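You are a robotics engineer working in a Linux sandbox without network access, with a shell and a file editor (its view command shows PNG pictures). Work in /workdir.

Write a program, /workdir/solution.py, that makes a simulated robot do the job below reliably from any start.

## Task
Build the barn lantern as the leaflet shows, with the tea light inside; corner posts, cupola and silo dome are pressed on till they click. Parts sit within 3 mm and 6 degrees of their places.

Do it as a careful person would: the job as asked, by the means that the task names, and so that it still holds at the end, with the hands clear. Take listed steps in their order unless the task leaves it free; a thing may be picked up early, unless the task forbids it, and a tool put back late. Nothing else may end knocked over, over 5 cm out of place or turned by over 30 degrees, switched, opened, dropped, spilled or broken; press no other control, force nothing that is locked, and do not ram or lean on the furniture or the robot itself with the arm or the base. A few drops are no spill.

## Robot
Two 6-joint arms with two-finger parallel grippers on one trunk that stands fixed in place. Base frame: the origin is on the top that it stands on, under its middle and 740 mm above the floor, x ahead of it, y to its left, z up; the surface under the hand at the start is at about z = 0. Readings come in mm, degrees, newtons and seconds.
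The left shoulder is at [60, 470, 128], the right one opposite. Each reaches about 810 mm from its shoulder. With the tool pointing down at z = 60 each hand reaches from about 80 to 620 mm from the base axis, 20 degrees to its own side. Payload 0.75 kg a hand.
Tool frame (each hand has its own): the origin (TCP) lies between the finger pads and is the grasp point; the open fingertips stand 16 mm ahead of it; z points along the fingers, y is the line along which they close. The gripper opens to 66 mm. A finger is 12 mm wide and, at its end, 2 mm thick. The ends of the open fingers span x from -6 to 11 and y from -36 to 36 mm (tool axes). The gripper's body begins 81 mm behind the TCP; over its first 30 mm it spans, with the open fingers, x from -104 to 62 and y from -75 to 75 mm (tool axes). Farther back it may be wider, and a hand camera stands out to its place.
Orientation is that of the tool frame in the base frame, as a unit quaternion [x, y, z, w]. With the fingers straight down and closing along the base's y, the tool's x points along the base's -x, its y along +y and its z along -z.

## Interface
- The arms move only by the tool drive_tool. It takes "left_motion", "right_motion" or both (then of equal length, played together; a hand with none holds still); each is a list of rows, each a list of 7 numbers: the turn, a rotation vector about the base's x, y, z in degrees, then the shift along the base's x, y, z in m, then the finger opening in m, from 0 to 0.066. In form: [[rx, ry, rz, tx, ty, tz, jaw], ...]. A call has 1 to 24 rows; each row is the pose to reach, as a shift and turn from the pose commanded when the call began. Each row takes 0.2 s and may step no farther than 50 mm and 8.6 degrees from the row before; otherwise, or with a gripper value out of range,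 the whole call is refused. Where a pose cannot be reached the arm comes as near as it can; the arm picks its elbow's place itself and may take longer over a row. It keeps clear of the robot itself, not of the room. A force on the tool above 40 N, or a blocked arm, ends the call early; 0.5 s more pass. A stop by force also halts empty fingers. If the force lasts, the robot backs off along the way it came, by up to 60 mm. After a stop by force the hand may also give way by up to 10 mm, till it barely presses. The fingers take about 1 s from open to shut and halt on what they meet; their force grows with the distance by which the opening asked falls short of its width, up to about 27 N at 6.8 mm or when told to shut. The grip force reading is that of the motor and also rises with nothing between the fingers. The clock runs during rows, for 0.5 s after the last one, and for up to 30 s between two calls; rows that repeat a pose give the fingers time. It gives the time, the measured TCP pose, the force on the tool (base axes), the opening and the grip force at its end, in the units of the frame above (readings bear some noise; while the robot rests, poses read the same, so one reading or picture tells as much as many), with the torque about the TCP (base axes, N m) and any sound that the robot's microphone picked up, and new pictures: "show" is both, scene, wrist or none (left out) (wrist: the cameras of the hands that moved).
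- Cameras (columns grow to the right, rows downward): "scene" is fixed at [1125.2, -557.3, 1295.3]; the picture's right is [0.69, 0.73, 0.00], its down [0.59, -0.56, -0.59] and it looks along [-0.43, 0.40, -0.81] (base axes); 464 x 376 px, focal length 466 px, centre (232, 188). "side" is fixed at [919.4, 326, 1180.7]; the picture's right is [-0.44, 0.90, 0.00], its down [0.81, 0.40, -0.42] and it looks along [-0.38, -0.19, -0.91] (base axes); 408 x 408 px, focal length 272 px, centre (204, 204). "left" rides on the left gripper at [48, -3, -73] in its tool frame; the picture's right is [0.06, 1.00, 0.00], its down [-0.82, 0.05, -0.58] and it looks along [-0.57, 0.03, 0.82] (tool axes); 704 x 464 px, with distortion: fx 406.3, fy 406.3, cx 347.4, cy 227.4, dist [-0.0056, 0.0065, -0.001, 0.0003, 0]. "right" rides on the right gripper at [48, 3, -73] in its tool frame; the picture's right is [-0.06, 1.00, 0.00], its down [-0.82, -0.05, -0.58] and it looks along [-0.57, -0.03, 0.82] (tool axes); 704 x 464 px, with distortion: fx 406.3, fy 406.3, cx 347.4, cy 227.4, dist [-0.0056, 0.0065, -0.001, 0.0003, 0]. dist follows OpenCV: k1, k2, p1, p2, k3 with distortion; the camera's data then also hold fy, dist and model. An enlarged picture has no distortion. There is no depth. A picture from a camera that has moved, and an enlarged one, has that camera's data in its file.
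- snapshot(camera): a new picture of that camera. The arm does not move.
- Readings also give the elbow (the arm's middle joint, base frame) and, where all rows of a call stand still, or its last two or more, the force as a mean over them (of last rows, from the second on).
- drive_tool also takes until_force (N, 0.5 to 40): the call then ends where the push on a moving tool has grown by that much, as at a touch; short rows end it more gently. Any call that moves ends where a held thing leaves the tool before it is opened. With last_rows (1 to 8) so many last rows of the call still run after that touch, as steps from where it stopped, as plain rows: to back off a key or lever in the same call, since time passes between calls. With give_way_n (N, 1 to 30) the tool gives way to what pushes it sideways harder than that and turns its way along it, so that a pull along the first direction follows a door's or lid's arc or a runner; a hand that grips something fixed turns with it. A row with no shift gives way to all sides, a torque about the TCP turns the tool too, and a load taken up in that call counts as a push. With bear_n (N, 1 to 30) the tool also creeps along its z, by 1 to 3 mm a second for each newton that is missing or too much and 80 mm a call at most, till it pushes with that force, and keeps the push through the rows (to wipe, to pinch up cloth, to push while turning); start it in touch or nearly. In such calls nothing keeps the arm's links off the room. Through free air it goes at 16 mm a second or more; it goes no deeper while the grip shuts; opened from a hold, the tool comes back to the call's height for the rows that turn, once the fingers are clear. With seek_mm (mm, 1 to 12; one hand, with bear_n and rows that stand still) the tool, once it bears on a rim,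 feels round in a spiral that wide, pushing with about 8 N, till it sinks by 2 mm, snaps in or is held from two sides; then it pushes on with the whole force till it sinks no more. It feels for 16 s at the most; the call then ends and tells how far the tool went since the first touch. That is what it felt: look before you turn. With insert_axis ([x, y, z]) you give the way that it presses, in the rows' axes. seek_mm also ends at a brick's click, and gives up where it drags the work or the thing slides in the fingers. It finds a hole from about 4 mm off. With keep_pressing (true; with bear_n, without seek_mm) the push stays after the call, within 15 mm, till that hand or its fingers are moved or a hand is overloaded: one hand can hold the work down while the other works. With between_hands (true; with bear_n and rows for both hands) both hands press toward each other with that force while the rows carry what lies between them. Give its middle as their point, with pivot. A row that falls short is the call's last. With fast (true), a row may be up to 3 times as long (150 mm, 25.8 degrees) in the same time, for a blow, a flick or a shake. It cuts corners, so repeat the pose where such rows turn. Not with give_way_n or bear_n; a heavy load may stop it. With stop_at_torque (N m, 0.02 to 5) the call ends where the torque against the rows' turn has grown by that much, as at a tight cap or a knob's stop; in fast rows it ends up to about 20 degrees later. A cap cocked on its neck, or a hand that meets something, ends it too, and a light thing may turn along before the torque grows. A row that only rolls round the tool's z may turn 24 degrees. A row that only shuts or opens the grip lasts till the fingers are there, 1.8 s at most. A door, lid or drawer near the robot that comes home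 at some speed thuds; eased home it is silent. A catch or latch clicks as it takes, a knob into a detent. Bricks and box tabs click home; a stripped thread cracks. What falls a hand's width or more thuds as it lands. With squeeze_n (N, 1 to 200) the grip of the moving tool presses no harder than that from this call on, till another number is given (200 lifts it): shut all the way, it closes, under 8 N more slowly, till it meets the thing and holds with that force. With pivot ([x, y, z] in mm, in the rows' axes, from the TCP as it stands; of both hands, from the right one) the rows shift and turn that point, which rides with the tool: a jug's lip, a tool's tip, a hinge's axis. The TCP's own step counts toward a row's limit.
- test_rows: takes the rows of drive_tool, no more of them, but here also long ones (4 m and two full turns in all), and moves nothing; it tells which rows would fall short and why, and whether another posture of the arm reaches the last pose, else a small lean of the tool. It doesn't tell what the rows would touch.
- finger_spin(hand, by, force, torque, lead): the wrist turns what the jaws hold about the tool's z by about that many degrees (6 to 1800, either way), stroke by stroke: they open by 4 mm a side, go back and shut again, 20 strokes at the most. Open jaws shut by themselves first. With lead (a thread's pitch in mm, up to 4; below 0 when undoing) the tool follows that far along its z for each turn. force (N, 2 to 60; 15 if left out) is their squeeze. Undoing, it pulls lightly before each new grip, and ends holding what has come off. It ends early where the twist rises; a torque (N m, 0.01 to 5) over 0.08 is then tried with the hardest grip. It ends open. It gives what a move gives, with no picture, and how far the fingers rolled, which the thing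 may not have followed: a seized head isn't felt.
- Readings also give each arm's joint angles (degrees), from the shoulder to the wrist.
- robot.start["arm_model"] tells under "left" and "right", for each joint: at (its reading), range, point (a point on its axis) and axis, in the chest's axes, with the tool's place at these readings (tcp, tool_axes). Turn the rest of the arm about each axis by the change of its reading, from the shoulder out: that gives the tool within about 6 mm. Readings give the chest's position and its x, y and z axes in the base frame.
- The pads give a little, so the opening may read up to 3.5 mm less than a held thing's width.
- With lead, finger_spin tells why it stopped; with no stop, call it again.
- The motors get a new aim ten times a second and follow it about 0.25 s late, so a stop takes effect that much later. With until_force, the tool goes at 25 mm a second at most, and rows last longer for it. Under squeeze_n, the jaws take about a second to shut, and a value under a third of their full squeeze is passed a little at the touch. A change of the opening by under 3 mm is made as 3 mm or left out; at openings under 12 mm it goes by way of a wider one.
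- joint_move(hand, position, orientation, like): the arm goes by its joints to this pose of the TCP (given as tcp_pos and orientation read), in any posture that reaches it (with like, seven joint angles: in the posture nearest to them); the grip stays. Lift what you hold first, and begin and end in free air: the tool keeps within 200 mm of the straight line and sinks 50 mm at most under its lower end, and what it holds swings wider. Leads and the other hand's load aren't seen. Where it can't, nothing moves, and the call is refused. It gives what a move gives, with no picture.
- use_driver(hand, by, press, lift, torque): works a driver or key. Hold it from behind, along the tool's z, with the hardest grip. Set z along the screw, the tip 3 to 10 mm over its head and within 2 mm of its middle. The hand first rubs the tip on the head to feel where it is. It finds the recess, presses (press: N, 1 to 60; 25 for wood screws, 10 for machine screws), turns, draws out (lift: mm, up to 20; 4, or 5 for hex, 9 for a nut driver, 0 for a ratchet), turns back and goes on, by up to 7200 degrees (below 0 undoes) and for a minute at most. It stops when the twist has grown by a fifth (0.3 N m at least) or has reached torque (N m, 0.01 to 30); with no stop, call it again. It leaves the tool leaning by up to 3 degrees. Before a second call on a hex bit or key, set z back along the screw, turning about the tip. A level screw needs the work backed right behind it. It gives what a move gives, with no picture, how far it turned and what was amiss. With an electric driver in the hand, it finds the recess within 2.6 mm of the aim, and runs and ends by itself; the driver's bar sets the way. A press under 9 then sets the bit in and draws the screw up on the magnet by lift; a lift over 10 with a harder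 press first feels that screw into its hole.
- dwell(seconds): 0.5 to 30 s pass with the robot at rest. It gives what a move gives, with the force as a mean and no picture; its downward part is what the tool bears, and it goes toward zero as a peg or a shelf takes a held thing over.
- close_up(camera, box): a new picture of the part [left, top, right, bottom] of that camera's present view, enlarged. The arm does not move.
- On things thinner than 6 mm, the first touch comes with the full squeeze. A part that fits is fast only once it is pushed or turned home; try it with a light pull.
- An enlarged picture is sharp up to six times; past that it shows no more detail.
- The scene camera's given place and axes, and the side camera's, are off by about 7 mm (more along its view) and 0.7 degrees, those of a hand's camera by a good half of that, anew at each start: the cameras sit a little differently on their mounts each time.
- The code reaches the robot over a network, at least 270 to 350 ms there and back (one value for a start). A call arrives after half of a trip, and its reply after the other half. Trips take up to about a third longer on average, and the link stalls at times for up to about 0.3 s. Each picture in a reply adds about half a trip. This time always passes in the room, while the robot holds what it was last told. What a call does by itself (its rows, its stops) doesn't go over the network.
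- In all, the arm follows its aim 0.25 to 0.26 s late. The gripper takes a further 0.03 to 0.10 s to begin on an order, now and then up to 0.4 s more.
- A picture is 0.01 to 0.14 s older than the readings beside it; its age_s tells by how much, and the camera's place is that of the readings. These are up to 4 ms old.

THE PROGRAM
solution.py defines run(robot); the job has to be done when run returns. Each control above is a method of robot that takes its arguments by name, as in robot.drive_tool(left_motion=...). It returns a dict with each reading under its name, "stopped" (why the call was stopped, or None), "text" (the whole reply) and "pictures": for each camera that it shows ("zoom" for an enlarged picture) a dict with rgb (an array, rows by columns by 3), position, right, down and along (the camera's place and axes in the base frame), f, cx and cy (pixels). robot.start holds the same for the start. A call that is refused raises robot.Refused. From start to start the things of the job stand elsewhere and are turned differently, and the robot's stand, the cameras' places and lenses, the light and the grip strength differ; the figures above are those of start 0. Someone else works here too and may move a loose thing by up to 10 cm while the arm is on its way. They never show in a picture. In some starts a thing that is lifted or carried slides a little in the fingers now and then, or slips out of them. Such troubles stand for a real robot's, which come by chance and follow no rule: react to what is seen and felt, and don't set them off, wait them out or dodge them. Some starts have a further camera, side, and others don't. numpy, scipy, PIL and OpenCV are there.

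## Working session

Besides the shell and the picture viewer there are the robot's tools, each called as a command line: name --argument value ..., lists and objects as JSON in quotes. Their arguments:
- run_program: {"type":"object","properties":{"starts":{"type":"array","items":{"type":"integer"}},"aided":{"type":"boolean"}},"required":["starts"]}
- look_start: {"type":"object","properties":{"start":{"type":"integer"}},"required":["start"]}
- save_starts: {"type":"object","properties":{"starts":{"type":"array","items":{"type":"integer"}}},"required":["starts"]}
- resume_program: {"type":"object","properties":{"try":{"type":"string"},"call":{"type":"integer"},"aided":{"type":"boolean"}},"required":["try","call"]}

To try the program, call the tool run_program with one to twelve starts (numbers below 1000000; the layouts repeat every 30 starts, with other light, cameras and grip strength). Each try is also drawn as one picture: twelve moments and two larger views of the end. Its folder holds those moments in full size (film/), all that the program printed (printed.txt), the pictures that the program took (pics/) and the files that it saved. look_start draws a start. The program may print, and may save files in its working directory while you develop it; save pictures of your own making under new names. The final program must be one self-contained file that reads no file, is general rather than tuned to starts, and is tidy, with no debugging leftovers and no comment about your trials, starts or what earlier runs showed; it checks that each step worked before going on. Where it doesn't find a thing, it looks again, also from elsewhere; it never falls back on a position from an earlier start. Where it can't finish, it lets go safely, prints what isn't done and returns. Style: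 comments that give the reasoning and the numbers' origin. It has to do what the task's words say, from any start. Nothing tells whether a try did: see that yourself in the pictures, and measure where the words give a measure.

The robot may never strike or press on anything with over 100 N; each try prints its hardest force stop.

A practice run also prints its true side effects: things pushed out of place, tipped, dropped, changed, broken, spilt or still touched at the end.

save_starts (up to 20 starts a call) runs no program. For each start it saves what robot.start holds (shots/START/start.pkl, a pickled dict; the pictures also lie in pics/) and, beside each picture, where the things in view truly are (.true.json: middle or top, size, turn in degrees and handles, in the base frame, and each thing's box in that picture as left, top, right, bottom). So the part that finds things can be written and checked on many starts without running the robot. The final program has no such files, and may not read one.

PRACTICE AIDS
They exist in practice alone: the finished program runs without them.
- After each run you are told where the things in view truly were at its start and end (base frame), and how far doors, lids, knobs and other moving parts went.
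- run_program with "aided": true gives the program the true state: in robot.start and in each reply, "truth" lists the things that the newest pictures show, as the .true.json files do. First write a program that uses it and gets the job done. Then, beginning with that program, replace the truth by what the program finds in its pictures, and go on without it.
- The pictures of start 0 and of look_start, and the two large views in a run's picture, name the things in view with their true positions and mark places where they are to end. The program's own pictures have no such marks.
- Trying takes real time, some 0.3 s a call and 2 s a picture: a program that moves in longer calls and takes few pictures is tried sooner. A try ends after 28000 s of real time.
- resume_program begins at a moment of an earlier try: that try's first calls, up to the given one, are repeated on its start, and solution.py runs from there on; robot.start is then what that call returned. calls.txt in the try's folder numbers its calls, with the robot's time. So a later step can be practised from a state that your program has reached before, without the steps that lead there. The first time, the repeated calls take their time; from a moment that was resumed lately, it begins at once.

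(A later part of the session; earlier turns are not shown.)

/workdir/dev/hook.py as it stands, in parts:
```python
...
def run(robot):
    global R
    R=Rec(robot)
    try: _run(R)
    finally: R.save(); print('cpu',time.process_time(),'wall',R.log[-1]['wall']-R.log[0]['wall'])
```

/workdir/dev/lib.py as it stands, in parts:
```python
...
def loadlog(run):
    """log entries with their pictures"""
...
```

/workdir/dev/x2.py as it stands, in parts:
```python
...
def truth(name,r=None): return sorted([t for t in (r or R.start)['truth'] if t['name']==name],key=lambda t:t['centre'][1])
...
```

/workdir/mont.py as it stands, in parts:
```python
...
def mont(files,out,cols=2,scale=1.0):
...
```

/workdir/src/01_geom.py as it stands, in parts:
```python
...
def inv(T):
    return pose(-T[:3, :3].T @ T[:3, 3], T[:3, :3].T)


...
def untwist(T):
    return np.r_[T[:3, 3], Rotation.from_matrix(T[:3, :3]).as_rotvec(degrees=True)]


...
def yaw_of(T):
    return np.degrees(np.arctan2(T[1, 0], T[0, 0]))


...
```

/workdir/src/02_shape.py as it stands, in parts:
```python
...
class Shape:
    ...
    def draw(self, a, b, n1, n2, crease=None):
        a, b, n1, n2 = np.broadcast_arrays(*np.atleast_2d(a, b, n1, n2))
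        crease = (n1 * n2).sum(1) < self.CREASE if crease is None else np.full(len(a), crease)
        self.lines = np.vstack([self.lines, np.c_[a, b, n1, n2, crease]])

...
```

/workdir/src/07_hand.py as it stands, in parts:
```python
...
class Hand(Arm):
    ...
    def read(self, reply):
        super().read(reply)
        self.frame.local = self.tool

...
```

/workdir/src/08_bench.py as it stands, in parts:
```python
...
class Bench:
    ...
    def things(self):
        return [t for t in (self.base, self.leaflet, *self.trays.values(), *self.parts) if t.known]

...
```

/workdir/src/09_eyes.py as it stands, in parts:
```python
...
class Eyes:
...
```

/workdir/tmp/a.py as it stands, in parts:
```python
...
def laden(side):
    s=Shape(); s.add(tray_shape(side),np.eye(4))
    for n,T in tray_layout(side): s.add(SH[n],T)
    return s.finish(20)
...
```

```bash
cd /workdir && cat src/07_hand.py src/08_bench.py src/09_eyes.py
```

```text
# ----------------------------------------------------------------------------
# Hands: an arm with its body and camera, which finds its way among the things
# ----------------------------------------------------------------------------

class Setback(Exception):
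    """Something didn't go as planned; a fresh look and another try may help."""


def separation(these, those, enough=30.0):
    """The least distance between two sets of bodies, less what they are grown by."""
    least, those = enough, [(b, inv(b.world)) for b in those]
    for a in these:
        A = a.world
        for b, back in those:
            T, spare = back @ A, a.grow + b.grow
            reach = (np.abs(T[:3, :3]) @ (a.shape.high - a.shape.low) + b.shape.high - b.shape.low) / 2
            if (np.abs(apply(T, a.shape.middle) - b.shape.middle) - reach).max() - spare < least:
                least = min(least, b.shape.distance(apply(T, a.shape.cloud)).min() - spare,
                            a.shape.distance(apply(inv(T), b.shape.cloud)).min() - spare)
    return least


def gripper(tool, gap):
    """The two fingers and the palm on a tool frame."""
    return [Frame(shift(0, side * gap / 2, 0), tool, FINGERS[side], 0.5) for side in (-1, 1)] + [
        Frame(np.eye(4), tool, PALM, 3)]


class Camera:
    def __init__(self, robot, name, frame):
        self.robot, self.name = robot, name
        self.lens = View(robot.start["pictures"][name], frame)

    def take(self, point=None, half=0.0):
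        """A new picture: all of it, or enlarged to show half mm on every side of a point."""
        share = 1 if point is None else max(2 * half * self.lens.scale(point) / self.lens.size[1], 1 / 6)
        if share > 0.8:
            return self.robot.snapshot(camera=self.name)["pictures"][self.name]
        size = np.round(self.lens.size * share)
        corner = np.clip(np.round(self.lens.project([point])[0] - size / 2), 0, self.lens.size - size)
        box = [int(edge) for edge in (*corner, *(corner + size))]
        return self.robot.close_up(camera=self.name, box=box)["pictures"]["zoom"]


class Hand(Arm):
    PACE = np.array([3.5, 3.5, 4.5, 7, 7, 7])  # degrees a row; about 180 mm a second at the tool

    def __init__(self, robot, name, bench):
        self.frame, self.bench, self.load = Frame(np.eye(4)), bench, None
        super().__init__(robot, name)
        self.told_mount = inv(self.reading) @ camera_pose(robot.start["pictures"][name])
        self.mount = Frame(self.told_mount, self.frame)
        self.camera = Camera(robot, name, self.mount)
        # Above its own side of the table, where it hides nothing and is in nobody's way.
        self.rest = self.solve(shift(330, 1.1 * self.link.shoulder[1], 280) @ turn("y", 180))[0]

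    def read(self, reply):
        super().read(reply)
        self.frame.local = self.tool

    def bodies(self, q=None, gap=None):
        """The arm's pieces, and what it carries, as they stand now or would at q."""
        q = self.q if q is None else q
        shoulder, elbow, _, tool = (pose(self.root) @ T for T in self.link.links(q + self.offsets))
        load = [Frame(tool @ self.load.local, None, self.load.shape)] if self.load else []
        return [*gripper(Frame(tool), self.gap if gap is None else gap),
                Frame(elbow, None, FOREARM, 4), Frame(shoulder, None, UPPER_ARM, 4), *load]

    def clearance(self, q, gap=None, ignore=(), enough=30.0):
        things = [body for body in self.bench.obstacles() if body not in ignore]
        if self.other not in ignore:
            things += [Frame(body.world, None, body.shape, body.grow + 10) for body in self.other.bodies()]
        return separation(self.bodies(q, gap), things, enough)

    def strain(self, T):
        """How awkward these tool poses are for the arm: 0 is easy, infinite is out of reach."""
        q, room = self.solve(T)
        cost = (np.clip(10 - room, 0, None) / 8) ** 2 + (q[..., 3] / 85) ** 4
        cramped = (q[..., 2] > 150) | (q[..., 1] < -55)  # the hand would come near its own arm
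        return np.where((room < 1) | (np.abs(q[..., 3]) > 110) | cramped, np.inf, cost)

    def route(self, goal, margin=25.0):
        """Joint angles along a free way to goal: direct, or over raised points."""
        def raised(q, up, back):
            T = self.place(q)
            inward = unit((self.link.shoulder - T[:3, 3]) * (1, 1, 0))
            return np.r_[self.solve(pose(up * UP + back * inward) @ T)[0][:3], q[3:]]

        gap = max(self.gap, self.jaw)
        first, last = self.clearance(self.q, gap), self.clearance(goal, gap)
        lifts = [None, (40, 20), (30, 80), (100, 50), (90, 150), (170, 110), (170, 220)]
        ways = [[self.q, *[raised(q, *lift) for q, lift in ((self.q, a), (goal, b)) if lift], goal]
                for a, b in itertools.product(lifts, lifts)]
        rows = lambda way: np.r_[0, np.cumsum(np.abs(np.diff(way, axis=0) / self.PACE).max(1))]
        for way in sorted(ways, key=lambda way: rows(way)[-1]):
            marks = rows(way)
            n = int(marks[-1]) + 3
            pace = np.minimum(np.minimum(np.arange(n), np.arange(n)[::-1]) + 1, 3)  # eased at both ends
            at = np.cumsum(pace) / pace.sum() * marks[-1]
            path = np.array([np.interp(at, marks, joint) for joint in np.transpose(way)]).T
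            # Near its ends a way need only be as free as they are.
            need = np.minimum(margin, np.minimum(first + 5 * at, last + 5 * (marks[-1] - at)) - 1.5)
            if path[:, 2].min() > min(25, self.q[2] - 1) and all(
                    self.clearance(q, gap, enough=least) >= least for q, least in zip(path, need)):
                return path
        return None

    def travel(self, goal):
        path = self.route(goal)
        if path is None:
            raise Setback(f"the {self.name} hand finds no free way")
        self.follow(path)

    def park(self):
        if np.abs(self.q - self.rest).max() > 5:
            self.travel(self.rest)

    def look(self, point=None, half=0.0):
        """A view from this hand. Its camera hangs on a frame of its own, the tool as it stood then."""
        picture = self.camera.take(point, half)
        self.q = self.link.solve(camera_pose(picture) @ inv(self.told_mount))[0]
        self.frame.local = self.tool
        return View(picture, Frame(self.mount.local, Frame(self.tool)), self.bench.screens())

    def viewpoints(self, point, distances, elevations):
        """Postures that show a point above the fingers: joint angles, strain and the camera's place."""
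        to_tool = turn("z", 90) @ turn("x", -14) @ inv(self.mount.local)
        rolls = np.array([turn("z", roll) @ shift(0, 0, -d) @ to_tool for roll in steps(60, 20) for d in distances])
        sights = np.array([pose(point) @ turn("z", a) @ turn("y", 90 + e)
                           for a in range(0, 360, 15) for e in elevations])
        T = (sights[:, None] @ rolls).reshape(-1, 4, 4)
        T = T[self.strain(T) < 0.6]
        return self.solve(T)[0], self.strain(T), (T @ self.mount.local)[:, :3, 3]


# ----------------------------------------------------------------------------
# The bench: where everything is believed to be
# ----------------------------------------------------------------------------

class Thing(Frame):
    def __init__(self, name, shape=None, grow=-0.15):
        self.name, self.kind, self.known = name, KIT.get(name), False
        super().__init__(np.eye(4), None, shape or self.kind.shape, grow)


class Seat(Frame):
    """Where a part belongs. Once a part is in it, the seats on top of it hang on that part."""

    def __init__(self, name, parent, local, entry=None):
        self.name, self.kind, self.part, self.entry = name, KIT[name], None, entry or KIT[name].entry
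        super().__init__(local, parent, self.kind.shape)


class Bench:
    def __init__(self, robot):
        self.table = Frame(np.eye(4), None, blocks((-500, 1500, -1500, 1500, -100, 0), spacing=3000), 0)
        self.base, self.leaflet = Thing("base"), Thing("leaflet", leaflet_shape(), 8)
        self.trays = {side: Thing("tray", tray_shape(side)) for side in (-1, 1)}
        self.parts = [Thing(name) for step in LEAFLET for name, _, _ in step]
        self.steps, frames = [], {"base": self.base}
        for step in LEAFLET:
            self.steps.append([Seat(name, frames[under], local) for name, under, local in step])
            frames[step[0][0]] = self.steps[-1][0]
        self.seats = [seat for step in self.steps for seat in step]
        self.expected = []  # seats that a plan is to count as filled already
        self.hands = [Hand(robot, name, self) for name in ("right", "left")]
        for hand, other in (self.hands, self.hands[::-1]):
            hand.other = other

    def things(self):
        return [t for t in (self.base, self.leaflet, *self.trays.values(), *self.parts) if t.known]

    def obstacles(self):
        return [self.table, *self.expected] + [t for t in self.things() if all(t is not hand.load for hand in self.hands)]

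    def screens(self):
        return [body for hand in self.hands for body in hand.bodies()[:5]]

    def lantern(self):
        return [self.base] + [seat.part for seat in self.seats if seat.part]

    def loose(self, name=None):
        return [p for p in self.parts if p not in self.lantern() and name in (None, p.name)]

    def flats(self):
        return [self.table, self.base, *self.trays.values()]

    def ground(self, places):
        """The height of the table, tray or base under these places."""
        heights = np.zeros(len(places))
        for thing, top in [(self.base, YARD)] + [(tray, FELT) for tray in self.trays.values()]:
            if thing.known:
                probes = np.c_[places[:, :2], np.full(len(places), 4.0)]
                heights[thing.shape.distance(apply(inv(thing.world), probes)) < 0] = top
        return heights


# ----------------------------------------------------------------------------
# Finding things, and finding out where the cameras and hands truly are
# ----------------------------------------------------------------------------

SURE = 0.68                                   # agreement of a true match; chance reaches about 0.55
LEVEL = (15, 15, 0.01, 0.01, 0.01, 5)         # the play of what lies flat on the table
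LOOSE = (5, 5, 3, 8, 8, 15)                   # the play of a part, which may lean on a tray's edge


def around(centre, reach, step, heights=(0,)):
    return lattice(centre[0] + steps(reach[0], step), centre[1] + steps(reach[1], step), heights)


def yawed(middle, reach, step):
    return [turn("z", middle + yaw) for yaw in steps(reach, step)]


class Eyes:
    def __init__(self, robot, bench):
        self.bench = bench
        self.scene = Camera(robot, "scene", Frame(camera_pose(robot.start["pictures"]["scene"])))
        self.laden = {}
        for side, tray in bench.trays.items():  # a tray is easiest to know together with what stands in it
            shape = Shape()
            shape.add(tray.shape, np.eye(4))
            for name, T in tray_layout(side):
                shape.add(KIT[name].shape, T)
            self.laden[tray] = Frame(np.eye(4), tray, shape.finish(50))

    def overview(self, point=None, half=0.0):
        return View(self.scene.take(point, half), self.scene.lens.camera, self.bench.screens())

    def visit(self, hand, point, distances=(300, 380), elevations=(45, 60, 75), liking=lambda q, eyes: 0):
        """Takes the hand to where it sees the point, and returns that view; None if it can't get there."""
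        q, strain, eyes = hand.viewpoints(point, distances, elevations)
        for i in np.argsort(strain + np.abs((q - hand.q) / hand.PACE).max(1) / 40 - liking(q, eyes))[:150]:
            if hand.clearance(q[i]) >= 30 and (path := hand.route(q[i])) is not None:
                hand.follow(path)
                return hand.look()
        return None

    def survey(self, centre, reach):
        """Views of a stretch of the table, from the hand on that side and from the scene camera."""
        hand = self.bench.hands[int(centre[1] > 0)]
        hand.other.park()
        views = []
        for k, x in enumerate(centre[0] + np.linspace(-1, 1, int(reach[0] // 80) + 1) * 0.62 * reach[0]):
            for y in (centre[1] + np.linspace(-1, 1, max(int(reach[1] // 110), 2)) * 0.45 * reach[1])[::(-1) ** k]:
                point = np.array([x, y, 20])
                steep = lambda q, eyes: 3 * unit(eyes - point)[:, 2] - np.linalg.norm(eyes - point, axis=1) / 200
                views.append(self.visit(hand, point, liking=steep))
        hand.park()
        return [view for view in views if view] + [self.overview(np.r_[centre[:2], 20], max(reach))]

    def find_fixtures(self):
        """Finds the base, the trays and the leaflet in the scene camera's picture."""
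        bench, view = self.bench, self.overview()
        for thing, centre, reach, turns in (
                (bench.base, (510, 0), (200, 300), yawed(0, 180, 7.5)),
                (bench.leaflet, (290, 0), (150, 250), yawed(0, 33, 3)),
                *[(tray, (500, 290 * side), (180, 250), yawed(0, 36, 4)) for side, tray in bench.trays.items()]):
            body, matches = self.laden.get(thing, thing), []
            for hint in search([view], body, turns, around(centre, reach, 7), LEVEL, [], 6, 250):
                closer = self.overview(apply(hint.pose, body.shape.middle), 1.2 * body.shape.radius)
                matches += search([closer], body, yawed(yaw_of(hint.pose), 6, 2), around(hint.pose[:2, 3], (21, 21), 3),
                                  LEVEL, [], 2.5, tries=2)[:1]
                if matches[-1].agreement > SURE:
                    break
            thing.local, thing.known = max(matches, key=lambda match: match.sharpness).pose, True

    def fit_mount(self, hand):
        """A hand camera sits up to 10 mm off its told place; its own fingers show where."""
        views, fingers = [], []
        for gap in 30, 66:
            hand.fingers(gap)
            views.append(View(hand.camera.take(), hand.mount))
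            fingers.append(gripper(hand.frame, hand.gap)[:2])
        for slack, view, seen in zip(((6, 3, 1), (2, 0.7)), views[::-1], fingers[::-1]):
            fit([view], seen, {hand.mount: (3, 3, 6, 0.2, 0.2, 0.2)}, seen, slack)

    def sight_base(self, hand, seen):
        """Looks at the base from a posture unlike those before. Returns the camera's pose on the base."""
        base = self.bench.base
        if seen:
            liking = lambda q, eyes: np.linalg.norm((q[:, None] - seen) / (15, 20, 25, 40, 30, 60), axis=2).min(1)
        else:
            liking = lambda q, eyes: 3 * unit(eyes - base.middle)[:, 2]
        view = self.visit(hand, base.middle, (220, 300, 380)[len(seen) < 3:], (35, 50, 65, 80), liking)
        reach = 100 if len(seen) < 2 else 60
        places = around(base.world[:2, 3], (reach, reach), 4, (-16, 0, 16))
        matches = view and search([view], base, yawed(yaw_of(base.world), 9, 3), places, (20, 20, 20, 4, 4, 4),
                                  self.bench.things(), 3.5, 250, 2)
        return inv(matches[0].pose) @ view.camera.world if view and matches[0].agreement > SURE else None

    def solve_arms(self, sightings, mounts):
        """Joint offsets, root shifts, camera turns and the base's pose that explain all sightings best."""
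        base, hands = self.bench.base, self.bench.hands
        spread, start = np.tile([1.5, 2, 2, 3, 3, 3, 4, 4, 3, 0.25, 0.25, 0.25], 2), base.local

        def misses(x):
            base.local = start @ flat(x[-3], x[-2], 0, x[-1])
            for hand, v in zip(hands, (x[:-3] * spread).reshape(2, -1)):
                hand.offsets, hand.root = v[:6], v[6:9]
                hand.mount.local = pose(PAD) @ twist(np.r_[0, 0, 0, v[9:]]) @ pose(-PAD) @ mounts[hand]
                hand.frame.local = hand.tool
            errors = np.array([untwist(inv(base.local) @ hand.place(q) @ hand.mount.local @ inv(camera))
                               for hand, q, camera in sightings]) / (0.4, 0.4, 0.4, 0.2, 0.2, 0.12)
            # Gear play puts a posture off now and then; such a sighting counts for little.
            errors /= (1 + (errors ** 2).mean(1, keepdims=True) / 4) ** 0.3
            return np.r_[errors.ravel(), x[:-3]]

        self.unknowns = least_squares(misses, np.r_[self.unknowns[:-3], 0, 0, 0], xtol=1e-4, max_nfev=25).x
        return np.abs(misses(self.unknowns)[:-24]).reshape(-1, 6).max(1)

    def calibrate(self):
        """The hands are some degrees from where they are read; views of the base tell by how much."""
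        bench, base, camera = self.bench, self.bench.base, self.scene.lens.camera
        for hand in bench.hands:
            self.fit_mount(hand)
        mounts, sightings = {hand: hand.mount.local for hand in bench.hands}, []
        self.unknowns, as_seen = np.zeros(27), base.middle
        for hand in sorted(bench.hands, key=lambda hand: np.linalg.norm(hand.link.shoulder - base.middle)):
            seen = []
            while len(seen) < 14 and sum(sighting[0] is hand for sighting in sightings) < 9:
                sighting = self.sight_base(hand, seen)
                seen.append(hand.q)
                if sighting is not None:
                    sightings.append((hand, hand.q, sighting))
                    before = base.world
                    self.solve_arms(sightings, mounts)
                    for thing in bench.leaflet, *bench.trays.values():  # the scene camera erred alike on these
                        thing.local = base.world @ inv(before) @ thing.local
            hand.park()
        told = camera.local
        swing = np.degrees(np.cross(unit(as_seen - told[:3, 3]), unit(base.middle - told[:3, 3])))
        camera.local = pose(told[:3, 3], (twist(np.r_[0, 0, 0, swing]) @ told)[:3, :3])
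        return agreement(fit([self.overview(base.middle, 130)], [base], {camera: (7, 7, 15, 0.7, 0.7, 0.7)},
                             bench.things(), (6, 3, 1.5)), base) > SURE

    def locate(self, part, views, centre, reach):
        """Seeks a part in these views, in every way that it can lie. Tells whether it was found."""
        kind, others = part.kind, [thing for thing in self.bench.things() if thing is not part]
        places = around(centre, reach, 4 if kind.shape.radius > 45 else 3)
        places[:, 2] = self.bench.ground(places)
        matches = []
        for R in kind.rests:
            ways = kind.ways if abs(R[2, 2]) > 0.99 else 1
            yaws = np.arange(0, 360 / ways, max(5, min(15, 320 // kind.shape.radius)))
            turns = [resting(kind.shape, turn("z", yaw) @ R) for yaw in yaws]
            matches += [match for match in search(views, part, turns, places, LOOSE, others, 2.5, 200)
                        if separation([Frame(match.pose, None, kind.shape)], others) > -4.5]
            if any(match.agreement > SURE + 0.1 for match in matches):
                break
        best = max(matches, key=lambda match: match.sharpness * match.agreement, default=None)
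        part.known = bool(best and best.agreement > SURE)
        if part.known:
            part.put(best.pose)
        return part.known

    def take_stock(self):
        """Finds everything on the table."""
        bench = self.bench
        # Until the cameras are calibrated and the parts found, the hands stay above them all and far from the leaflet.
        bench.table.local, grow, bench.leaflet.grow = shift(0, 0, 100), bench.leaflet.grow, 40
        self.find_fixtures()
        self.calibrate()
        self.find_fixtures()
        bench.leaflet.grow = 20
        views = {side: self.survey(tray.middle - (30, 0, 0), (230, 220)) for side, tray in bench.trays.items()}
        self.views = views
```

```bash
cd /workdir && cat src/10_plan.py src/12_job.py build.sh dev/hook.py dev/lib.py dev/truth.py dev/fake.py dev/sim.py
```

```text
# ----------------------------------------------------------------------------
# Planning. Pointing straight down, a hand barely reaches the middle of the table, so it pinches
# a part at a slant that suits both the place where it lies and its seat.
# ----------------------------------------------------------------------------

APPROACH = 45.0   # the fingers come from so far back along their own line
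HOVER = 14.0      # a part arrives so far above the mouth of its seat
LIFT = 22.0       # enough to draw a part out of its holder, or to swing the base over a tray's edge
AWKWARD = 3.0     # the cost of a slant of 43 degrees at both ends; worth looking for another way
HOPELESS = 9.0

# The part goes to seat.world @ spin, which for the finished lantern is the same as seat.world.
Plan = collections.namedtuple("Plan", "cost hand part seat grasp spin")


def effort(hand, T, lift):
    """The cost of working at these tool poses, drawing back from them and lifting from them."""
    tilt = np.degrees(np.arccos(np.clip(-T[..., 2, 2], -1, 1)))
    lean = np.degrees(np.arcsin(np.clip(T[..., 2, 1], -1, 1)))
    strain = hand.strain(np.array([T, shift(0, 0, lift) @ T, T @ shift(0, 0, -APPROACH)])).max(0)
    return (tilt / 35) ** 2 + (lean / 20) ** 2 + strain


def crowding(gap):
    """The cost of passing things so closely. Poses are good to about 2 mm, and the shapes have 1 to spare."""
    return np.inf if gap < -1 else (max(12 - gap, 0) / 8) ** 2 + max(2 - gap, 0)


def crowding_at(hand, part, at, grasp, lift):
    """The cost of how closely the open hand comes to things at a part with pose at, behind and above it."""
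    T, flats = at @ grasp.tool, [body for body in hand.bench.flats() if body is not part]
    # The fingertips have to come close to the part and to what it stands on, whose height is known well.
    least = 2 + 4 * separation(gripper(Frame(T), grasp.opening), [Frame(at, None, part.shape), *flats], 3)
    for P in T, T @ shift(0, 0, -APPROACH), T @ shift(0, 0, -APPROACH / 2), shift(0, 0, lift) @ T:
        if crowding(least) < HOPELESS:
            least = min(least, hand.clearance(hand.solve(P)[0], grasp.opening, [part, hand.other, *flats], 12))
    return crowding(least)


def best_grasp(hand, part, start, seat):
    """The cheapest way for this hand to take the part at pose start and to put it into the seat."""
    kind = part.kind
    ends = (start, LIFT), (seat.world, seat.entry + HOVER)
    costs = np.array([effort(hand, at @ kind.tools, lift) for at, lift in ends])
    checked = set()
    while True:  # clearances take long to work out, so only the favourites are checked
        sums = costs.min(2).sum(0) + kind.costs
        row = sums.argmin()
        take, put = costs[:, row].argmin(1)
        doubts = {(0, row, take), (1, row, put)} - checked
        if not doubts or sums[row] >= HOPELESS:
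            return Plan(min(sums[row], HOPELESS), hand, part, seat, kind.grasp(row, take), kind.spins[put - take])
        for end, _, way in doubts:
            costs[end, row, way] += crowding_at(hand, part, ends[end][0], kind.grasp(row, way), ends[end][1])
        checked |= doubts


def cheapest(plans):
    return min(plans, key=lambda plan: plan.cost)


def best_plan(bench, part, start, seat):
    return cheapest(best_grasp(hand, part, start, seat) for hand in bench.hands)


def next_plan(bench, seats):
    """Shares out the parts among one step's empty seats, and returns the plan to do first."""
    parts = [part for part in bench.loose() if part.known and part.name in [seat.name for seat in seats]]
    plans = [[part.name == seat.name and best_plan(bench, part, part.world, seat) for seat in seats] for part in parts]
    pairs = linear_sum_assignment([[plan.cost ** 2 if plan else 1e4 for plan in row] for row in plans])
    chosen = [plans[i][j] for i, j in zip(*pairs)]
    chosen = [plan for plan in chosen if plan.cost < AWKWARD] or [cheapest(chosen)]

    def hindered(plan):
        bench.expected = [seat for seat in seats if seat is not plan.seat]
        cost, bench.expected = best_grasp(plan.hand, plan.part, plan.part.world, plan.seat).cost, []
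        return cost

    return max(chosen, key=hindered)  # first the one that the others would be most in the way of


def sweep(points, poses, things):
    """For each pose, how near the points of a body in that pose come to the things."""
    least, middle = np.full(len(poses), 30.0), points.mean(0)
    radius = np.linalg.norm(points - middle, axis=1).max()
    for thing in things:
        T = inv(thing.world) @ poses
        near = thing.shape.distance(T[:, :3, :3] @ middle + T[:, :3, 3]) < radius + least
        P = points @ np.swapaxes(T[near, :3, :3], 1, 2) + T[near, None, :3, 3]
        gaps = thing.shape.distance(P.reshape(-1, 3)).reshape(P.shape[:2]).min(1) - thing.grow
        least[near] = np.minimum(least[near], gaps)
    return least


def passes_leaflet(hand, T):
    """For many tool poses at once, whether the forearm and the hand keep clear of the leaflet."""
    leaflet, link = hand.bench.leaflet, hand.link
    azimuth, lean = np.radians(hand.solve(T)[0] + hand.offsets + (0, link.crook, 0, 0, 0, 0)).T[:2]
    elbow = link.shoulder + link.upper * np.c_[np.cos(azimuth) * np.sin(lean), np.sin(azimuth) * np.sin(lean), np.cos(lean)]
    forearm = np.linspace(elbow, T[:, :3, 3] - link.hand * T[:, :3, 2], 12).reshape(-1, 3)
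    gaps = leaflet.shape.distance(apply(inv(leaflet.world), forearm)).reshape(12, -1).T - np.repeat([42, 24, 30, 34], 3)
    return (gaps.min(1) > 15) & (sweep(PALM.corners, T, [leaflet, hand.bench.table]) > 6)


def one_end(hand, part, at, lift):
    """For every other way of holding the part, what it costs with the part at this pose."""
    kind = part.kind
    costs, best = effort(hand, at @ kind.tools, lift), np.full(len(kind.tools), HOPELESS)
    for row in np.flatnonzero(kind.slants % 10 == 0):
        for way in np.argsort(costs[row]):
            if costs[row, way] < min(best[row] - 0.3, 5):
                best[row] = min(best[row], costs[row, way] + crowding_at(hand, part, at, kind.grasp(row, way), lift))
    return np.tile((best + kind.costs)[:, None], kind.ways)


def other_end(hand, kind, known, poses, lift):
    """Roughly the cost of a whole move whose other end is at each of many poses."""
    best = np.full(len(poses), HOPELESS)
    for row, way in sorted(zip(*np.nonzero(known < HOPELESS)), key=known.__getitem__):
        if way % (kind.ways // 12 + 1) == 0:
            worth = np.flatnonzero(known[row, way] < best - 0.2)
            T = poses[worth] @ kind.tools[row, way]
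            cost = known[row, way] + effort(hand, T, lift)
            good = cost < best[worth]
            good[good] = passes_leaflet(hand, T[good])
            best[worth[good]] = cost[good]
    return best


def detour(bench, part, seat):
    """A plan to set the part down on a free spot, from where a better grip takes it to its seat."""
    kind, others = part.kind, [thing for thing in bench.things() if thing is not part]
    # What lies between the trays, the leaflet and the arms' feet is surely table.
    table = np.vstack([apply(t.world, t.shape.corners) for t in (bench.leaflet, *bench.trays.values())]
                      + [hand.link.shoulder for hand in bench.hands])
    rim = ConvexHull(table[:, :2]).equations
    spots = lattice(np.arange(180, 720, 25), steps(550, 25), [0])
    spots = spots[(spots[:, :2] @ rim[:, :2].T + rim[:, 2]).max(1) < -kind.shape.radius]
    spots[:, 2] = bench.ground(spots)
    disc = np.vstack([np.c_[circle(r), np.full(40, 7)] for r in np.arange(kind.shape.radius + 15, 0, -8)])
    spots = np.array([pose(spot) for spot in spots])
    spots = spots[sweep(disc, spots, others) > 5]
    spots = [S for S in spots if np.ptp(bench.ground(apply(S, 0.8 * disc))) == 0]
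    turns = [resting(kind.shape, turn("z", yaw) @ R) for R in kind.rests[1 - kind.stands:3] for yaw in range(0, 360, 30)]
    poses = np.array([S @ R for S in spots for R in turns]).reshape(-1, 4, 4)
    legs = [np.minimum(*[other_end(hand, kind, one_end(hand, part, at, lift), poses, LIFT) for hand in bench.hands])
            for at, lift in ((part.world, LIFT), (seat.world, seat.entry + HOVER))]
    plans, rough = [], np.hypot(*legs)
    while len(plans) < 12 and rough.min(initial=HOPELESS) < min([HOPELESS] + [plan.cost - 0.5 for plan in plans]):
        spot = Seat(part.name, None, poses[rough.argmin()], entry=LIFT - HOVER)
        there, on = best_plan(bench, part, part.world, spot), best_plan(bench, part, spot.world, seat)
        plans.append(there._replace(cost=np.hypot(there.cost, on.cost)))
        rough[np.linalg.norm((poses - spot.world)[:, :2, 3], axis=1) < 45] = np.inf
    return plans


# ----------------------------------------------------------------------------
# Where the base should stand: both arms have to reach it, and a wall or the fence
# can only be pinched at a slant within its own plane, so its turn matters too.
# ----------------------------------------------------------------------------

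GRID = (np.arange(300, 700, 20), np.arange(-300, 301, 10), np.arange(0, 360, 15))  # x, y, yaw


def outlook(bench, stances):
    """The squared cost of each step that is left, with the base at each stance."""
    def cost(part, seat):
        kind, best = part.kind, []
        for hand in bench.hands:
            # What can stand on the table can make a detour, and is then taken at any moderate slant.
            known = np.minimum(taking[part, hand], 2 + (kind.slants[:, None] / 30) ** 2 if kind.stands else HOPELESS)
            for row, way in zip(*np.nonzero(known < AWKWARD + 2)) if kind.ways < Kind.ROUND else ():
                grasp = kind.grasp(row, way)
                known[row, way] += crowding(separation(gripper(Frame(seat.world @ grasp.tool), grasp.opening), built, 12))
            best.append(other_end(hand, kind, known, stances @ inv(bench.base.world) @ seat.world, seat.entry + HOVER))
        return np.minimum(*best) ** 2

    costs, taking = [], {}
    for k, step in enumerate(bench.steps):
        built, shares = sum(bench.steps[:k], []), []
        for name in sorted({seat.name for seat in step if not seat.part}):
            seats = [seat for seat in step if seat.name == name and not seat.part]
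            parts = [part for part in bench.loose(name) if part.known]
            taking.update({(p, hand): one_end(hand, p, p.world, LIFT) for p in parts for hand in bench.hands})
            table = [[cost(part, seat) for seat in seats] for part in parts]
            shares += [np.min([sum(row[j] for row, j in zip(table, order))
                               for order in itertools.permutations(range(len(seats)))], axis=0)] if parts else []
        costs += [sum(shares)] if shares else []
        for part, _ in taking:  # by the next step these have left their places
            part.known = False
    for part, _ in taking:
        part.known = True
    return np.array(costs)


def base_moves(bench):
    """The moves that bring the base to its best stance: for each the hand, the grasp and the base's path."""
    base, cells = bench.base, lattice(*GRID)
    here = np.r_[base.world[:2, 3], yaw_of(base.world) % 360]
    start = np.abs(cells - here).sum(1).argmin()
    stances = np.array([flat(x, y, 0, yaw) for x, y, yaw in cells + here - cells[start]])
    others = [thing for thing in bench.things() if thing not in bench.lantern()]
    sole = np.vstack([lattice(steps(98, 7), [-68, 68], [4]), lattice([-98, 98], steps(68, 6.8), [4]),
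                      lattice(steps(75, 25), steps(50, 25), [4])])
    clear = lambda height, things, margin: sweep(sole + height * UP, stances, things) > margin
    parts = [thing for thing in others if thing in bench.parts]
    lies = (clear(0, others, 4) & clear(0, parts, 12)) | (np.arange(len(cells)) == start)
    # While it is empty it may be lifted over the trays' edges; later it is only slid.
    swings = clear(LIFT - 4, others, 8) if len(bench.lantern()) == 1 else lies
    free = np.flatnonzero(lies | swings)
    stances, lies, start, n = stances[free], lies[free], np.searchsorted(free, start), len(free)
    spots = np.c_[cells[free, :2] / (20, 10), 3.83 * np.cos(np.radians(cells[free, 2:] - (0, 90)))]
    a, b = cKDTree(spots).query_pairs(1.8, output_type="ndarray").T  # on this scale each step of the grid is 1

    # A graph with one layer for the base lying free, and one for each way of holding it.
    holds, edges = [None], []
    for hand, row in itertools.product(bench.hands, np.flatnonzero(np.isin(base.kind.slants, steps(45, 15)))):
        grasp = base.kind.grasp(row, 0)
        if separation(gripper(Frame(base.world @ grasp.tool), grasp.opening), bench.lantern()[1:]) > 8:
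            T = stances @ grasp.tool
            cost, q = effort(hand, T, LIFT), hand.solve(T)[0]
            good = cost < AWKWARD
            good[good] = passes_leaflet(hand, T[good]) & (sweep(PALM.cloud[::6], T[good], others) > 15)
            joined = good[a] & good[b] & (np.abs(q[a] - q[b]).max(1) < 40)
            layer, at = n * len(holds), np.flatnonzero(good & lies)
            edges += [(at, layer + at, 0.4 + 0.15 * cost[at]),
                      (layer + a[joined], layer + b[joined], 0.01 * np.linalg.norm(spots[a] - spots[b], axis=1)[joined])]
            holds.append((hand, grasp))
    if not edges:
        return []
    i, j, weights = map(np.concatenate, zip(*edges))
    bother, before = dijkstra(csr_matrix((weights, (i, j)), (n * len(holds),) * 2), False, start, True)
    near = np.flatnonzero(np.isfinite(bother[:n]))
    costs = outlook(bench, stances[near])
    # A stance serves for all steps, or up to some step; from there on the best one that it can be slid to.
    slides = lies[a] & lies[b]
    island = connected_components(csr_matrix((slides[slides], (a[slides], b[slides])), (n, n)), False)[1][near]
    rest = np.cumsum(costs[::-1], axis=0)[::-1]
    best = np.array([rest[:, island == k].min(1, initial=np.inf) for k in range(island.max() + 1)])[island].T
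    saved = (rest - best - AWKWARD ** 2)[1:].max(0, initial=0)
    nodes = [near[(bother[near] + rest[0] - saved).argmin()]]
    while nodes[0] != start:
        nodes.insert(0, before[nodes[0]])
    runs = [(holds[layer], np.array(list(run)) % n) for layer, run in itertools.groupby(nodes, lambda node: node // n)]
    return [(*hold, shift(0, 0, 0 if lies[run].all() else LIFT) @ stances[run]) for hold, run in runs if hold]


def run(robot):
    bench = Bench(robot)
    eyes = Eyes(robot, bench)
    for hand in bench.hands:
        hand.straight(shift(0, 0, max(330 - hand.tool[2, 3], 10)) @ hand.tool, 30)
    for hand in sorted(bench.hands, key=lambda hand: -abs(hand.tool[1, 3])):
        hand.park()
        hand.find_aim()
    eyes.take_stock()
    return eyes
#!/bin/bash
# build.sh [extra dev files]  -> solution.py
cd /workdir; cat src/*.py "$@" > solution.py; python3 -c "import ast;ast.parse(open('solution.py').read())"; wc -l solution.py


# ======== dev hooks ========
import pickle,time,traceback,sys
np.set_printoptions(precision=2,suppress=True,linewidth=200)
class Rec:
    def __init__(s,r): s.r=r; s.start=r.start; s.Refused=r.Refused; s.log=[]; s.tag=None; s.add('start',r.start,{})
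    def add(s,what,r,k):
        d={a:b for a,b in r.items() if a!='pictures'}; d['pics']={c:{a:b for a,b in p.items() if a!='rgb'} for c,p in (r.get('pictures') or {}).items()}
        d.update(what=what,n=len(s.log),args=k,tag=s.tag,cam=k.get('camera'),wall=time.time(),cpu=time.process_time()); s.log.append(d)
        if r.get('stopped'): print('STOP',len(s.log)-1,r['stopped'])
        return r
    def __getattr__(s,n): return lambda **k: s.add(n,getattr(s.r,n)(**k),k)
    def save(s): pickle.dump(s.log,open('log.pkl','wb'))
_run=run
def run(robot):
    global R
    R=Rec(robot)
    try: _run(R)
    finally: R.save(); print('cpu',time.process_time(),'wall',R.log[-1]['wall']-R.log[0]['wall'])
import glob,sys,pickle,json,os,time
for _f in sorted(glob.glob('/workdir/src/*.py')): exec(compile(open(_f).read(),_f,'exec'),globals())
np.set_printoptions(precision=2,suppress=True,linewidth=200)
def load(f):
    d=json.load(open(f.replace('.png','.json'))); d['rgb']=cv2.imread(f)[...,::-1].copy()
    for k in ('position','right','down','along'): d[k]=np.array(d[k])
    return d
def loadlog(run):
    """log entries with their pictures"""
    L=pickle.load(open(run+'/log.pkl','rb'))
    files=sorted(glob.glob(run+'/pics/*.png')); js=[(f,json.load(open(f.replace('.png','.json')))) for f in files]; used=set()
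    for e in L:
        for c,p in e['pics'].items():
            for f,j in js:
                if f not in used and f.endswith(c+'.png') and np.allclose(j['position'],p['position']) and abs(j['cx']-p['cx'])<.01 and abs(j['cy']-p['cy'])<.01 and abs(j.get('age_s',0)-p.get('age_s',0))<1e-6:
                    p['file']=f; used.add(f); break
    return L
def tcp(e,h): return pose(e[h+'_tcp_pos'],Rotation.from_quat(e[h+'_orientation']).as_matrix())
def draw(view,seen,bodies=(),s=1.0,col=(0,255,255),spacing=4):
    im=cv2.resize(view.rgb[...,::-1],None,fx=s,fy=s,interpolation=cv2.INTER_CUBIC)
    for b in seen:
        P,uv,n=view.outline(b,bodies,spacing,2000)
        for u in (uv+.5)*s-.5: cv2.circle(im,tuple(int(round(a*16)) for a in u),10,col,-1,cv2.LINE_AA,4)
    return im
sys.path.insert(0,'/workdir'); from mont import mont
def plot(series,w=500,h=260,title=''):
    """series: list of (x,y,mode)"""
    im=np.full((h,w,3),255,'u1'); X=np.concatenate([np.asarray(s[0],float) for s in series]); Y=np.concatenate([np.asarray(s[1],float) for s in series])
    x0,x1,y0,y1=X.min(),X.max()+1e-9,Y.min(),Y.max()+1e-9; cols=[(200,0,0),(0,0,220),(0,150,0),(200,0,200),(0,160,200),(0,0,0)]
    for i,s in enumerate(series):
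        P=np.c_[45+(np.asarray(s[0])-x0)/(x1-x0)*(w-55),h-20-(np.asarray(s[1])-y0)/(y1-y0)*(h-35)].round().astype(int)
        if len(s)<3: cv2.polylines(im,[P],0,cols[i%6],1,cv2.LINE_AA)
        for p in P: cv2.circle(im,tuple(p.tolist()),2,cols[i%6],-1)
    for f in np.linspace(0,1,5):
        cv2.putText(im,'%.3g'%(y0+f*(y1-y0)),(0,int(h-17-f*(h-35))),0,.35,(0,0,0)); cv2.putText(im,'%.3g'%(x0+f*(x1-x0)),(int(35+f*(w-65)),h-4),0,.35,(0,0,0))
    cv2.putText(im,title,(w//2-40,11),0,.4,(0,0,0)); return im
def hulls(view,bodies,im=None,s=1.0,col=(0,255,255)):
    if im is None: im=cv2.resize(view.rgb[...,::-1],None,fx=s,fy=s,interpolation=cv2.INTER_CUBIC)
    for b in bodies:
        for p in b.shape.pieces: cv2.polylines(im,[cv2.convexHull((np.clip(view.project(apply(b.world,p)),-3000,3000)*s).astype(np.int32))],1,col,1,cv2.LINE_AA)
    return im
def truth(s):
    out={}
    for f in glob.glob(f'/workdir/shots/{s}/pics/*.true.json'):
        for t in json.load(open(f))['things']: out[(t['name'],tuple(t['centre']))]=t
    return list(out.values())
def tray_parts(T):
    g=lambda n:sorted([t for t in T if t['name']==n],key=lambda t:t['centre'][1])
    sw=g('barn side wall'); po=g('barn corner post')
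    return [sw[0],g('barn door wall')[0],po[0],po[1]],[sw[1],g('barn rear wall')[0],po[2],po[3],g('picket fence')[0]]
exec(open('/workdir/dev/lib.py').read()); exec(open('/workdir/dev/truth.py').read())
NAMES={'barn rear wall':'rear wall','led tea light':'tea light','barn silo':'silo','barn door wall':'door wall','barn cupola':'cupola','picket fence':'fence','fish weather vane':'vane','barn side wall':'side wall','silo dome':'dome','barn corner post':'post','barn roof':'roof'}
class FakeRobot:
    def __init__(s,n): s.start=pickle.load(open(f'/workdir/shots/{n}/start.pkl','rb'))
def fake_bench(n,seed=0):
    rng=np.random.default_rng(seed*100+n); r=FakeRobot(n); b=Bench(r); T=truth(n)
    for h in b.hands: h.q=h.rest.copy(); h.frame.local=h.tool
    t=[t for t in T if 'base' in t['name']][0]; b.base.local=flat(*t['centre'][:2],0,t['yaw']); b.base.known=True
    for side,ts in zip((-1,1),tray_parts(T)):
        w=ts[0]; b.trays[side].local=flat(*w['centre'][:2],FELT,w['yaw'])@inv(tray_layout(side)[0][1]); b.trays[side].known=True
    for t in T:
        if t['name'] in NAMES:
            p=[p for p in b.parts if p.name==NAMES[t['name']] and not p.known][0]; p.known=True
            R=turn('z',t['yaw']+180*(p.name=='vane'))
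            if t['tilt']>2: R=turn('z',rng.uniform(0,360))@turn('x' if p.name=='vane' else 'y',t['tilt']) if p.name!='roof' else R
            p.local=pose(t['centre'])@R@pose(-p.shape.middle)
    p=r.start['pictures']['scene']; v=View(p,Frame(camera_pose(p))); fl=[15,15,.01,.01,.01,5]
    e=search([v],b.base,[turn('z',yaw_of(b.base.local))],b.base.local[:3,3]+lattice(steps(60,6),steps(60,6),[0]),fl,[],6)[0][2][:3,3]-b.base.local[:3,3]
    b.leaflet.local=pose(-e)@search([v],b.leaflet,[turn('z',y) for y in steps(30,3)],lattice(290+steps(130,7),steps(220,7),[0]),fl,[],6,250)[0][2]; b.leaflet.known=True
    return b
def plan_view(b,extra=(),s=.5):
    im=np.full((int(800*s),int(1300*s),3),255,'u1')
    for bodies,col in ((b.things(),(0,0,0)),(extra,(0,0,255))):
        for t in bodies:
            for p in t.shape.pieces:
                P=apply(t.world,p); cv2.polylines(im,[cv2.convexHull((np.c_[650-P[:,1],780-P[:,0]]*s*8).astype(np.int32))],1,col,1,cv2.LINE_AA,3)
    return im
exec(open('/workdir/dev/fake.py').read())
tilt=lambda T:angle_between(T[:3,2],-UP)
for n in map(int,sys.argv[1:]):
    b=fake_bench(n%100,n//100); t0=time.time(); out=[]; first=True; tb=0
    for step in b.steps:
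        while [s for s in step if not s.part] and [p for p in b.loose() if p.known and p.name in [s.name for s in step]]:
            seats=[s for s in step if not s.part]; p=next_plan(b,seats)
            if first or (p.cost>AWKWARD and not p.part.kind.stands) or p.part.name=='silo':
                t1=time.time(); M=base_moves(b); first=False; tb+=time.time()-t1
                if M: b.base.local=M[-1][2][-1].copy(); b.base.local[2,3]=0; out.append('[%s->%.0f,%.0f,%.0f]'%(''.join(m[0].name[0].upper() if m[2][0,2,3] else m[0].name[0] for m in M),*b.base.local[:2,3],yaw_of(b.base.local))); p=next_plan(b,seats)
            for _ in range(2):
              if p.cost>AWKWARD:
                D=detour(b,p.part,p.seat)
                if D and cheapest(D).cost+.7<p.cost:
                    d=cheapest(D); out.append('(%s %.1f via %s%.1f/%.0f,%.0f)'%(p.part.name[:4],p.cost,d.hand.name[0],d.cost,tilt(p.part.world@d.grasp.tool),tilt(d.seat.world@d.spin@d.grasp.tool))); p.part.local=d.seat.world; p=next_plan(b,seats)
                else: break
            out+=['%s:%s%.1f/%.0f'%(p.part.name[:4],p.hand.name[0],p.cost,tilt(p.grasp.tool))]*int(p.cost>2)
            p.part.put(p.seat.world,p.seat.parent); p.seat.part=p.part
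    print(n,' '.join(out),'%.0fs(%.0f)'%(time.time()-t0,tb),flush=True)
```

```bash
cd /workdir && ls runs/014_start16 && ls runs/014_start16/pics | wc -l && cat runs/014_start16/printed.txt | head -40 && cut -c1-110 runs/014_start16/calls.txt | awk 'NR%6==1' | head -30; cat mont.py
```

```text
calls.txt
film
film.png
log.pkl
pics
printed.txt
solution.py
112
cpu 12.708661892 wall 183.79035830497742
1 1.6 s drive_tool
7 11.8 s snapshot
13 16.0 s close_up
19 21.8 s drive_tool
25 29.3 s drive_tool
31 44.0 s snapshot
37 60.3 s drive_tool
43 74.5 s drive_tool
49 94.7 s drive_tool
55 106.6 s snapshot
61 123.8 s drive_tool
67 136.8 s drive_tool
73 141.2 s close_up
79 152.1 s snapshot
85 160.6 s snapshot
91 171.8 s snapshot
97 181.9 s snapshot
import sys, cv2, numpy as np
def mont(files,out,cols=2,scale=1.0):
    ims=[cv2.imread(f) if isinstance(f,str) else f for f in files]
    ims=[cv2.resize(i,None,fx=scale,fy=scale,interpolation=cv2.INTER_CUBIC if scale>1 else cv2.INTER_AREA) for i in ims]
    h=max(i.shape[0] for i in ims); w=max(i.shape[1] for i in ims)
    rows=(len(ims)+cols-1)//cols
    M=np.zeros((rows*h,cols*w,3),np.uint8)
    for k,i in enumerate(ims):
        M[(k//cols)*h:(k//cols)*h+i.shape[0],(k%cols)*w:(k%cols)*w+i.shape[1]]=i
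    cv2.imwrite(out,M)
if __name__=="__main__":
    mont(sys.argv[4:],sys.argv[1],int(sys.argv[2]),float(sys.argv[3]))
```

```bash
cd /workdir && cat > dev/replay.py <<'EOF'
exec(open('/workdir/dev/fake.py').read())
class Replay:
    class Refused(Exception): pass
    def __init__(s,run):
        s.L=loadlog(run); s.i=0; s.start=s.get(0)
    def get(s,i):
        e=dict(s.L[i]); e['pictures']={c:dict(p,rgb=cv2.imread(p['file'])[...,::-1].copy()) for c,p in e['pics'].items() if 'file' in p}; return e
    def __getattr__(s,n):
        def f(**k):
            s.i+=1; e=s.get(s.i)
            assert e['what']==n,(s.i,e['what'],n)
            return e
        return f
EOF
cat > tmp/r1.py <<'EOF'
exec(open('/workdir/dev/replay.py').read())
r=Replay('runs/014_start16')
print([ (c,'file' in p) for c,p in r.L[0]['pics'].items()])
_sa=Eyes.solve_arms
def sa(s,si,m):
    e=_sa(s,si,m); print(len(si),si[-1][0].name,e.round(1)); return e
Eyes.solve_arms=sa
eyes=run(r); b=eyes.bench
for h in b.hands: print(h.name,h.offsets,h.root,untwist(inv(h.told_mount)@h.mount.local))
print(b.base.middle,yaw_of(b.base.world),[t for t in truth(16) if 'base' in t['name']])
ims=[draw(v,[b.base,*eyes.laden.values()],b.things()) for s in (-1,1) for v in eyes.views[s]]
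mont(ims,'tmp/a.png',4,.6)
EOF
OMP_NUM_THREADS=1 python3 tmp/r1.py
```

```text
[('scene', True), ('right', True), ('left', True), ('side', True)]
1 left [0.]
2 left [0.3 0.3]
3 left [1.1 0.8 0.8]
4 left [1.2 1.  0.6 0.4]
5 left [1.3 1.  0.6 0.4 0.9]
6 left [1.4 1.1 0.6 0.4 0.9 0.3]
7 left [1.4 1.  0.6 0.4 0.8 0.1 1. ]
8 left [1.4 1.  0.5 0.4 0.9 0.2 1.1 0.6]
9 left [1.3 1.1 0.5 0.5 0.9 0.3 1.2 0.5 1.4]
10 right [1.3 1.1 0.5 0.5 0.9 0.3 1.2 0.5 1.4 0. ]
11 right [1.3 1.1 0.5 0.5 0.9 0.3 1.2 0.5 1.4 0.3 0.3]
12 right [1.3 1.1 0.5 0.5 0.9 0.3 1.2 0.5 1.4 0.5 0.4 0.4]
13 right [1.3 1.1 0.5 0.5 0.9 0.3 1.2 0.5 1.4 0.7 0.4 0.3 0.5]
14 right [1.3 1.1 0.5 0.5 0.9 0.3 1.2 0.5 1.4 0.7 0.6 0.3 0.5 0.6]
15 right [1.3 1.1 0.5 0.5 0.9 0.3 1.2 0.5 1.4 0.6 0.6 0.3 0.4 0.7 0.8]
16 right [1.3 1.1 0.5 0.5 0.9 0.3 1.2 0.5 1.4 0.8 0.5 0.4 0.5 0.8 0.5 1.1]
17 right [1.3 1.1 0.5 0.5 0.9 0.3 1.2 0.5 1.4 0.7 0.5 0.4 0.5 0.7 0.6 1.2 0.6]
18 right [1.3 1.1 0.5 0.5 0.9 0.3 1.2 0.5 1.4 0.8 0.5 0.4 0.6 0.7 0.5 1.1 0.6 0.6]
right [ 0.19  0.23 -0.27 -0.31  0.34 -1.05] [-0.07 -1.29  1.04] [-3.55 -0.05  8.84  0.07 -0.08  0.26]
left [-0.03 -0.11 -0.1  -0.38  0.18 -2.29] [ 0.07  1.29 -1.18] [ 2.8   2.13 -6.02  0.4   0.26  0.19]
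[581.25  92.57   7.15] -82.22612425910083 [{'name': 'barn yard base', 'centre': [582.0, 93.0, 7.0], 'size': [196.0, 136.0, 14.0], 'yaw': -82.0, 'tilt': 0, 'foot_top_z': [0.0, 15.0], 'box': [-19, 150, 215, 286]}]
```

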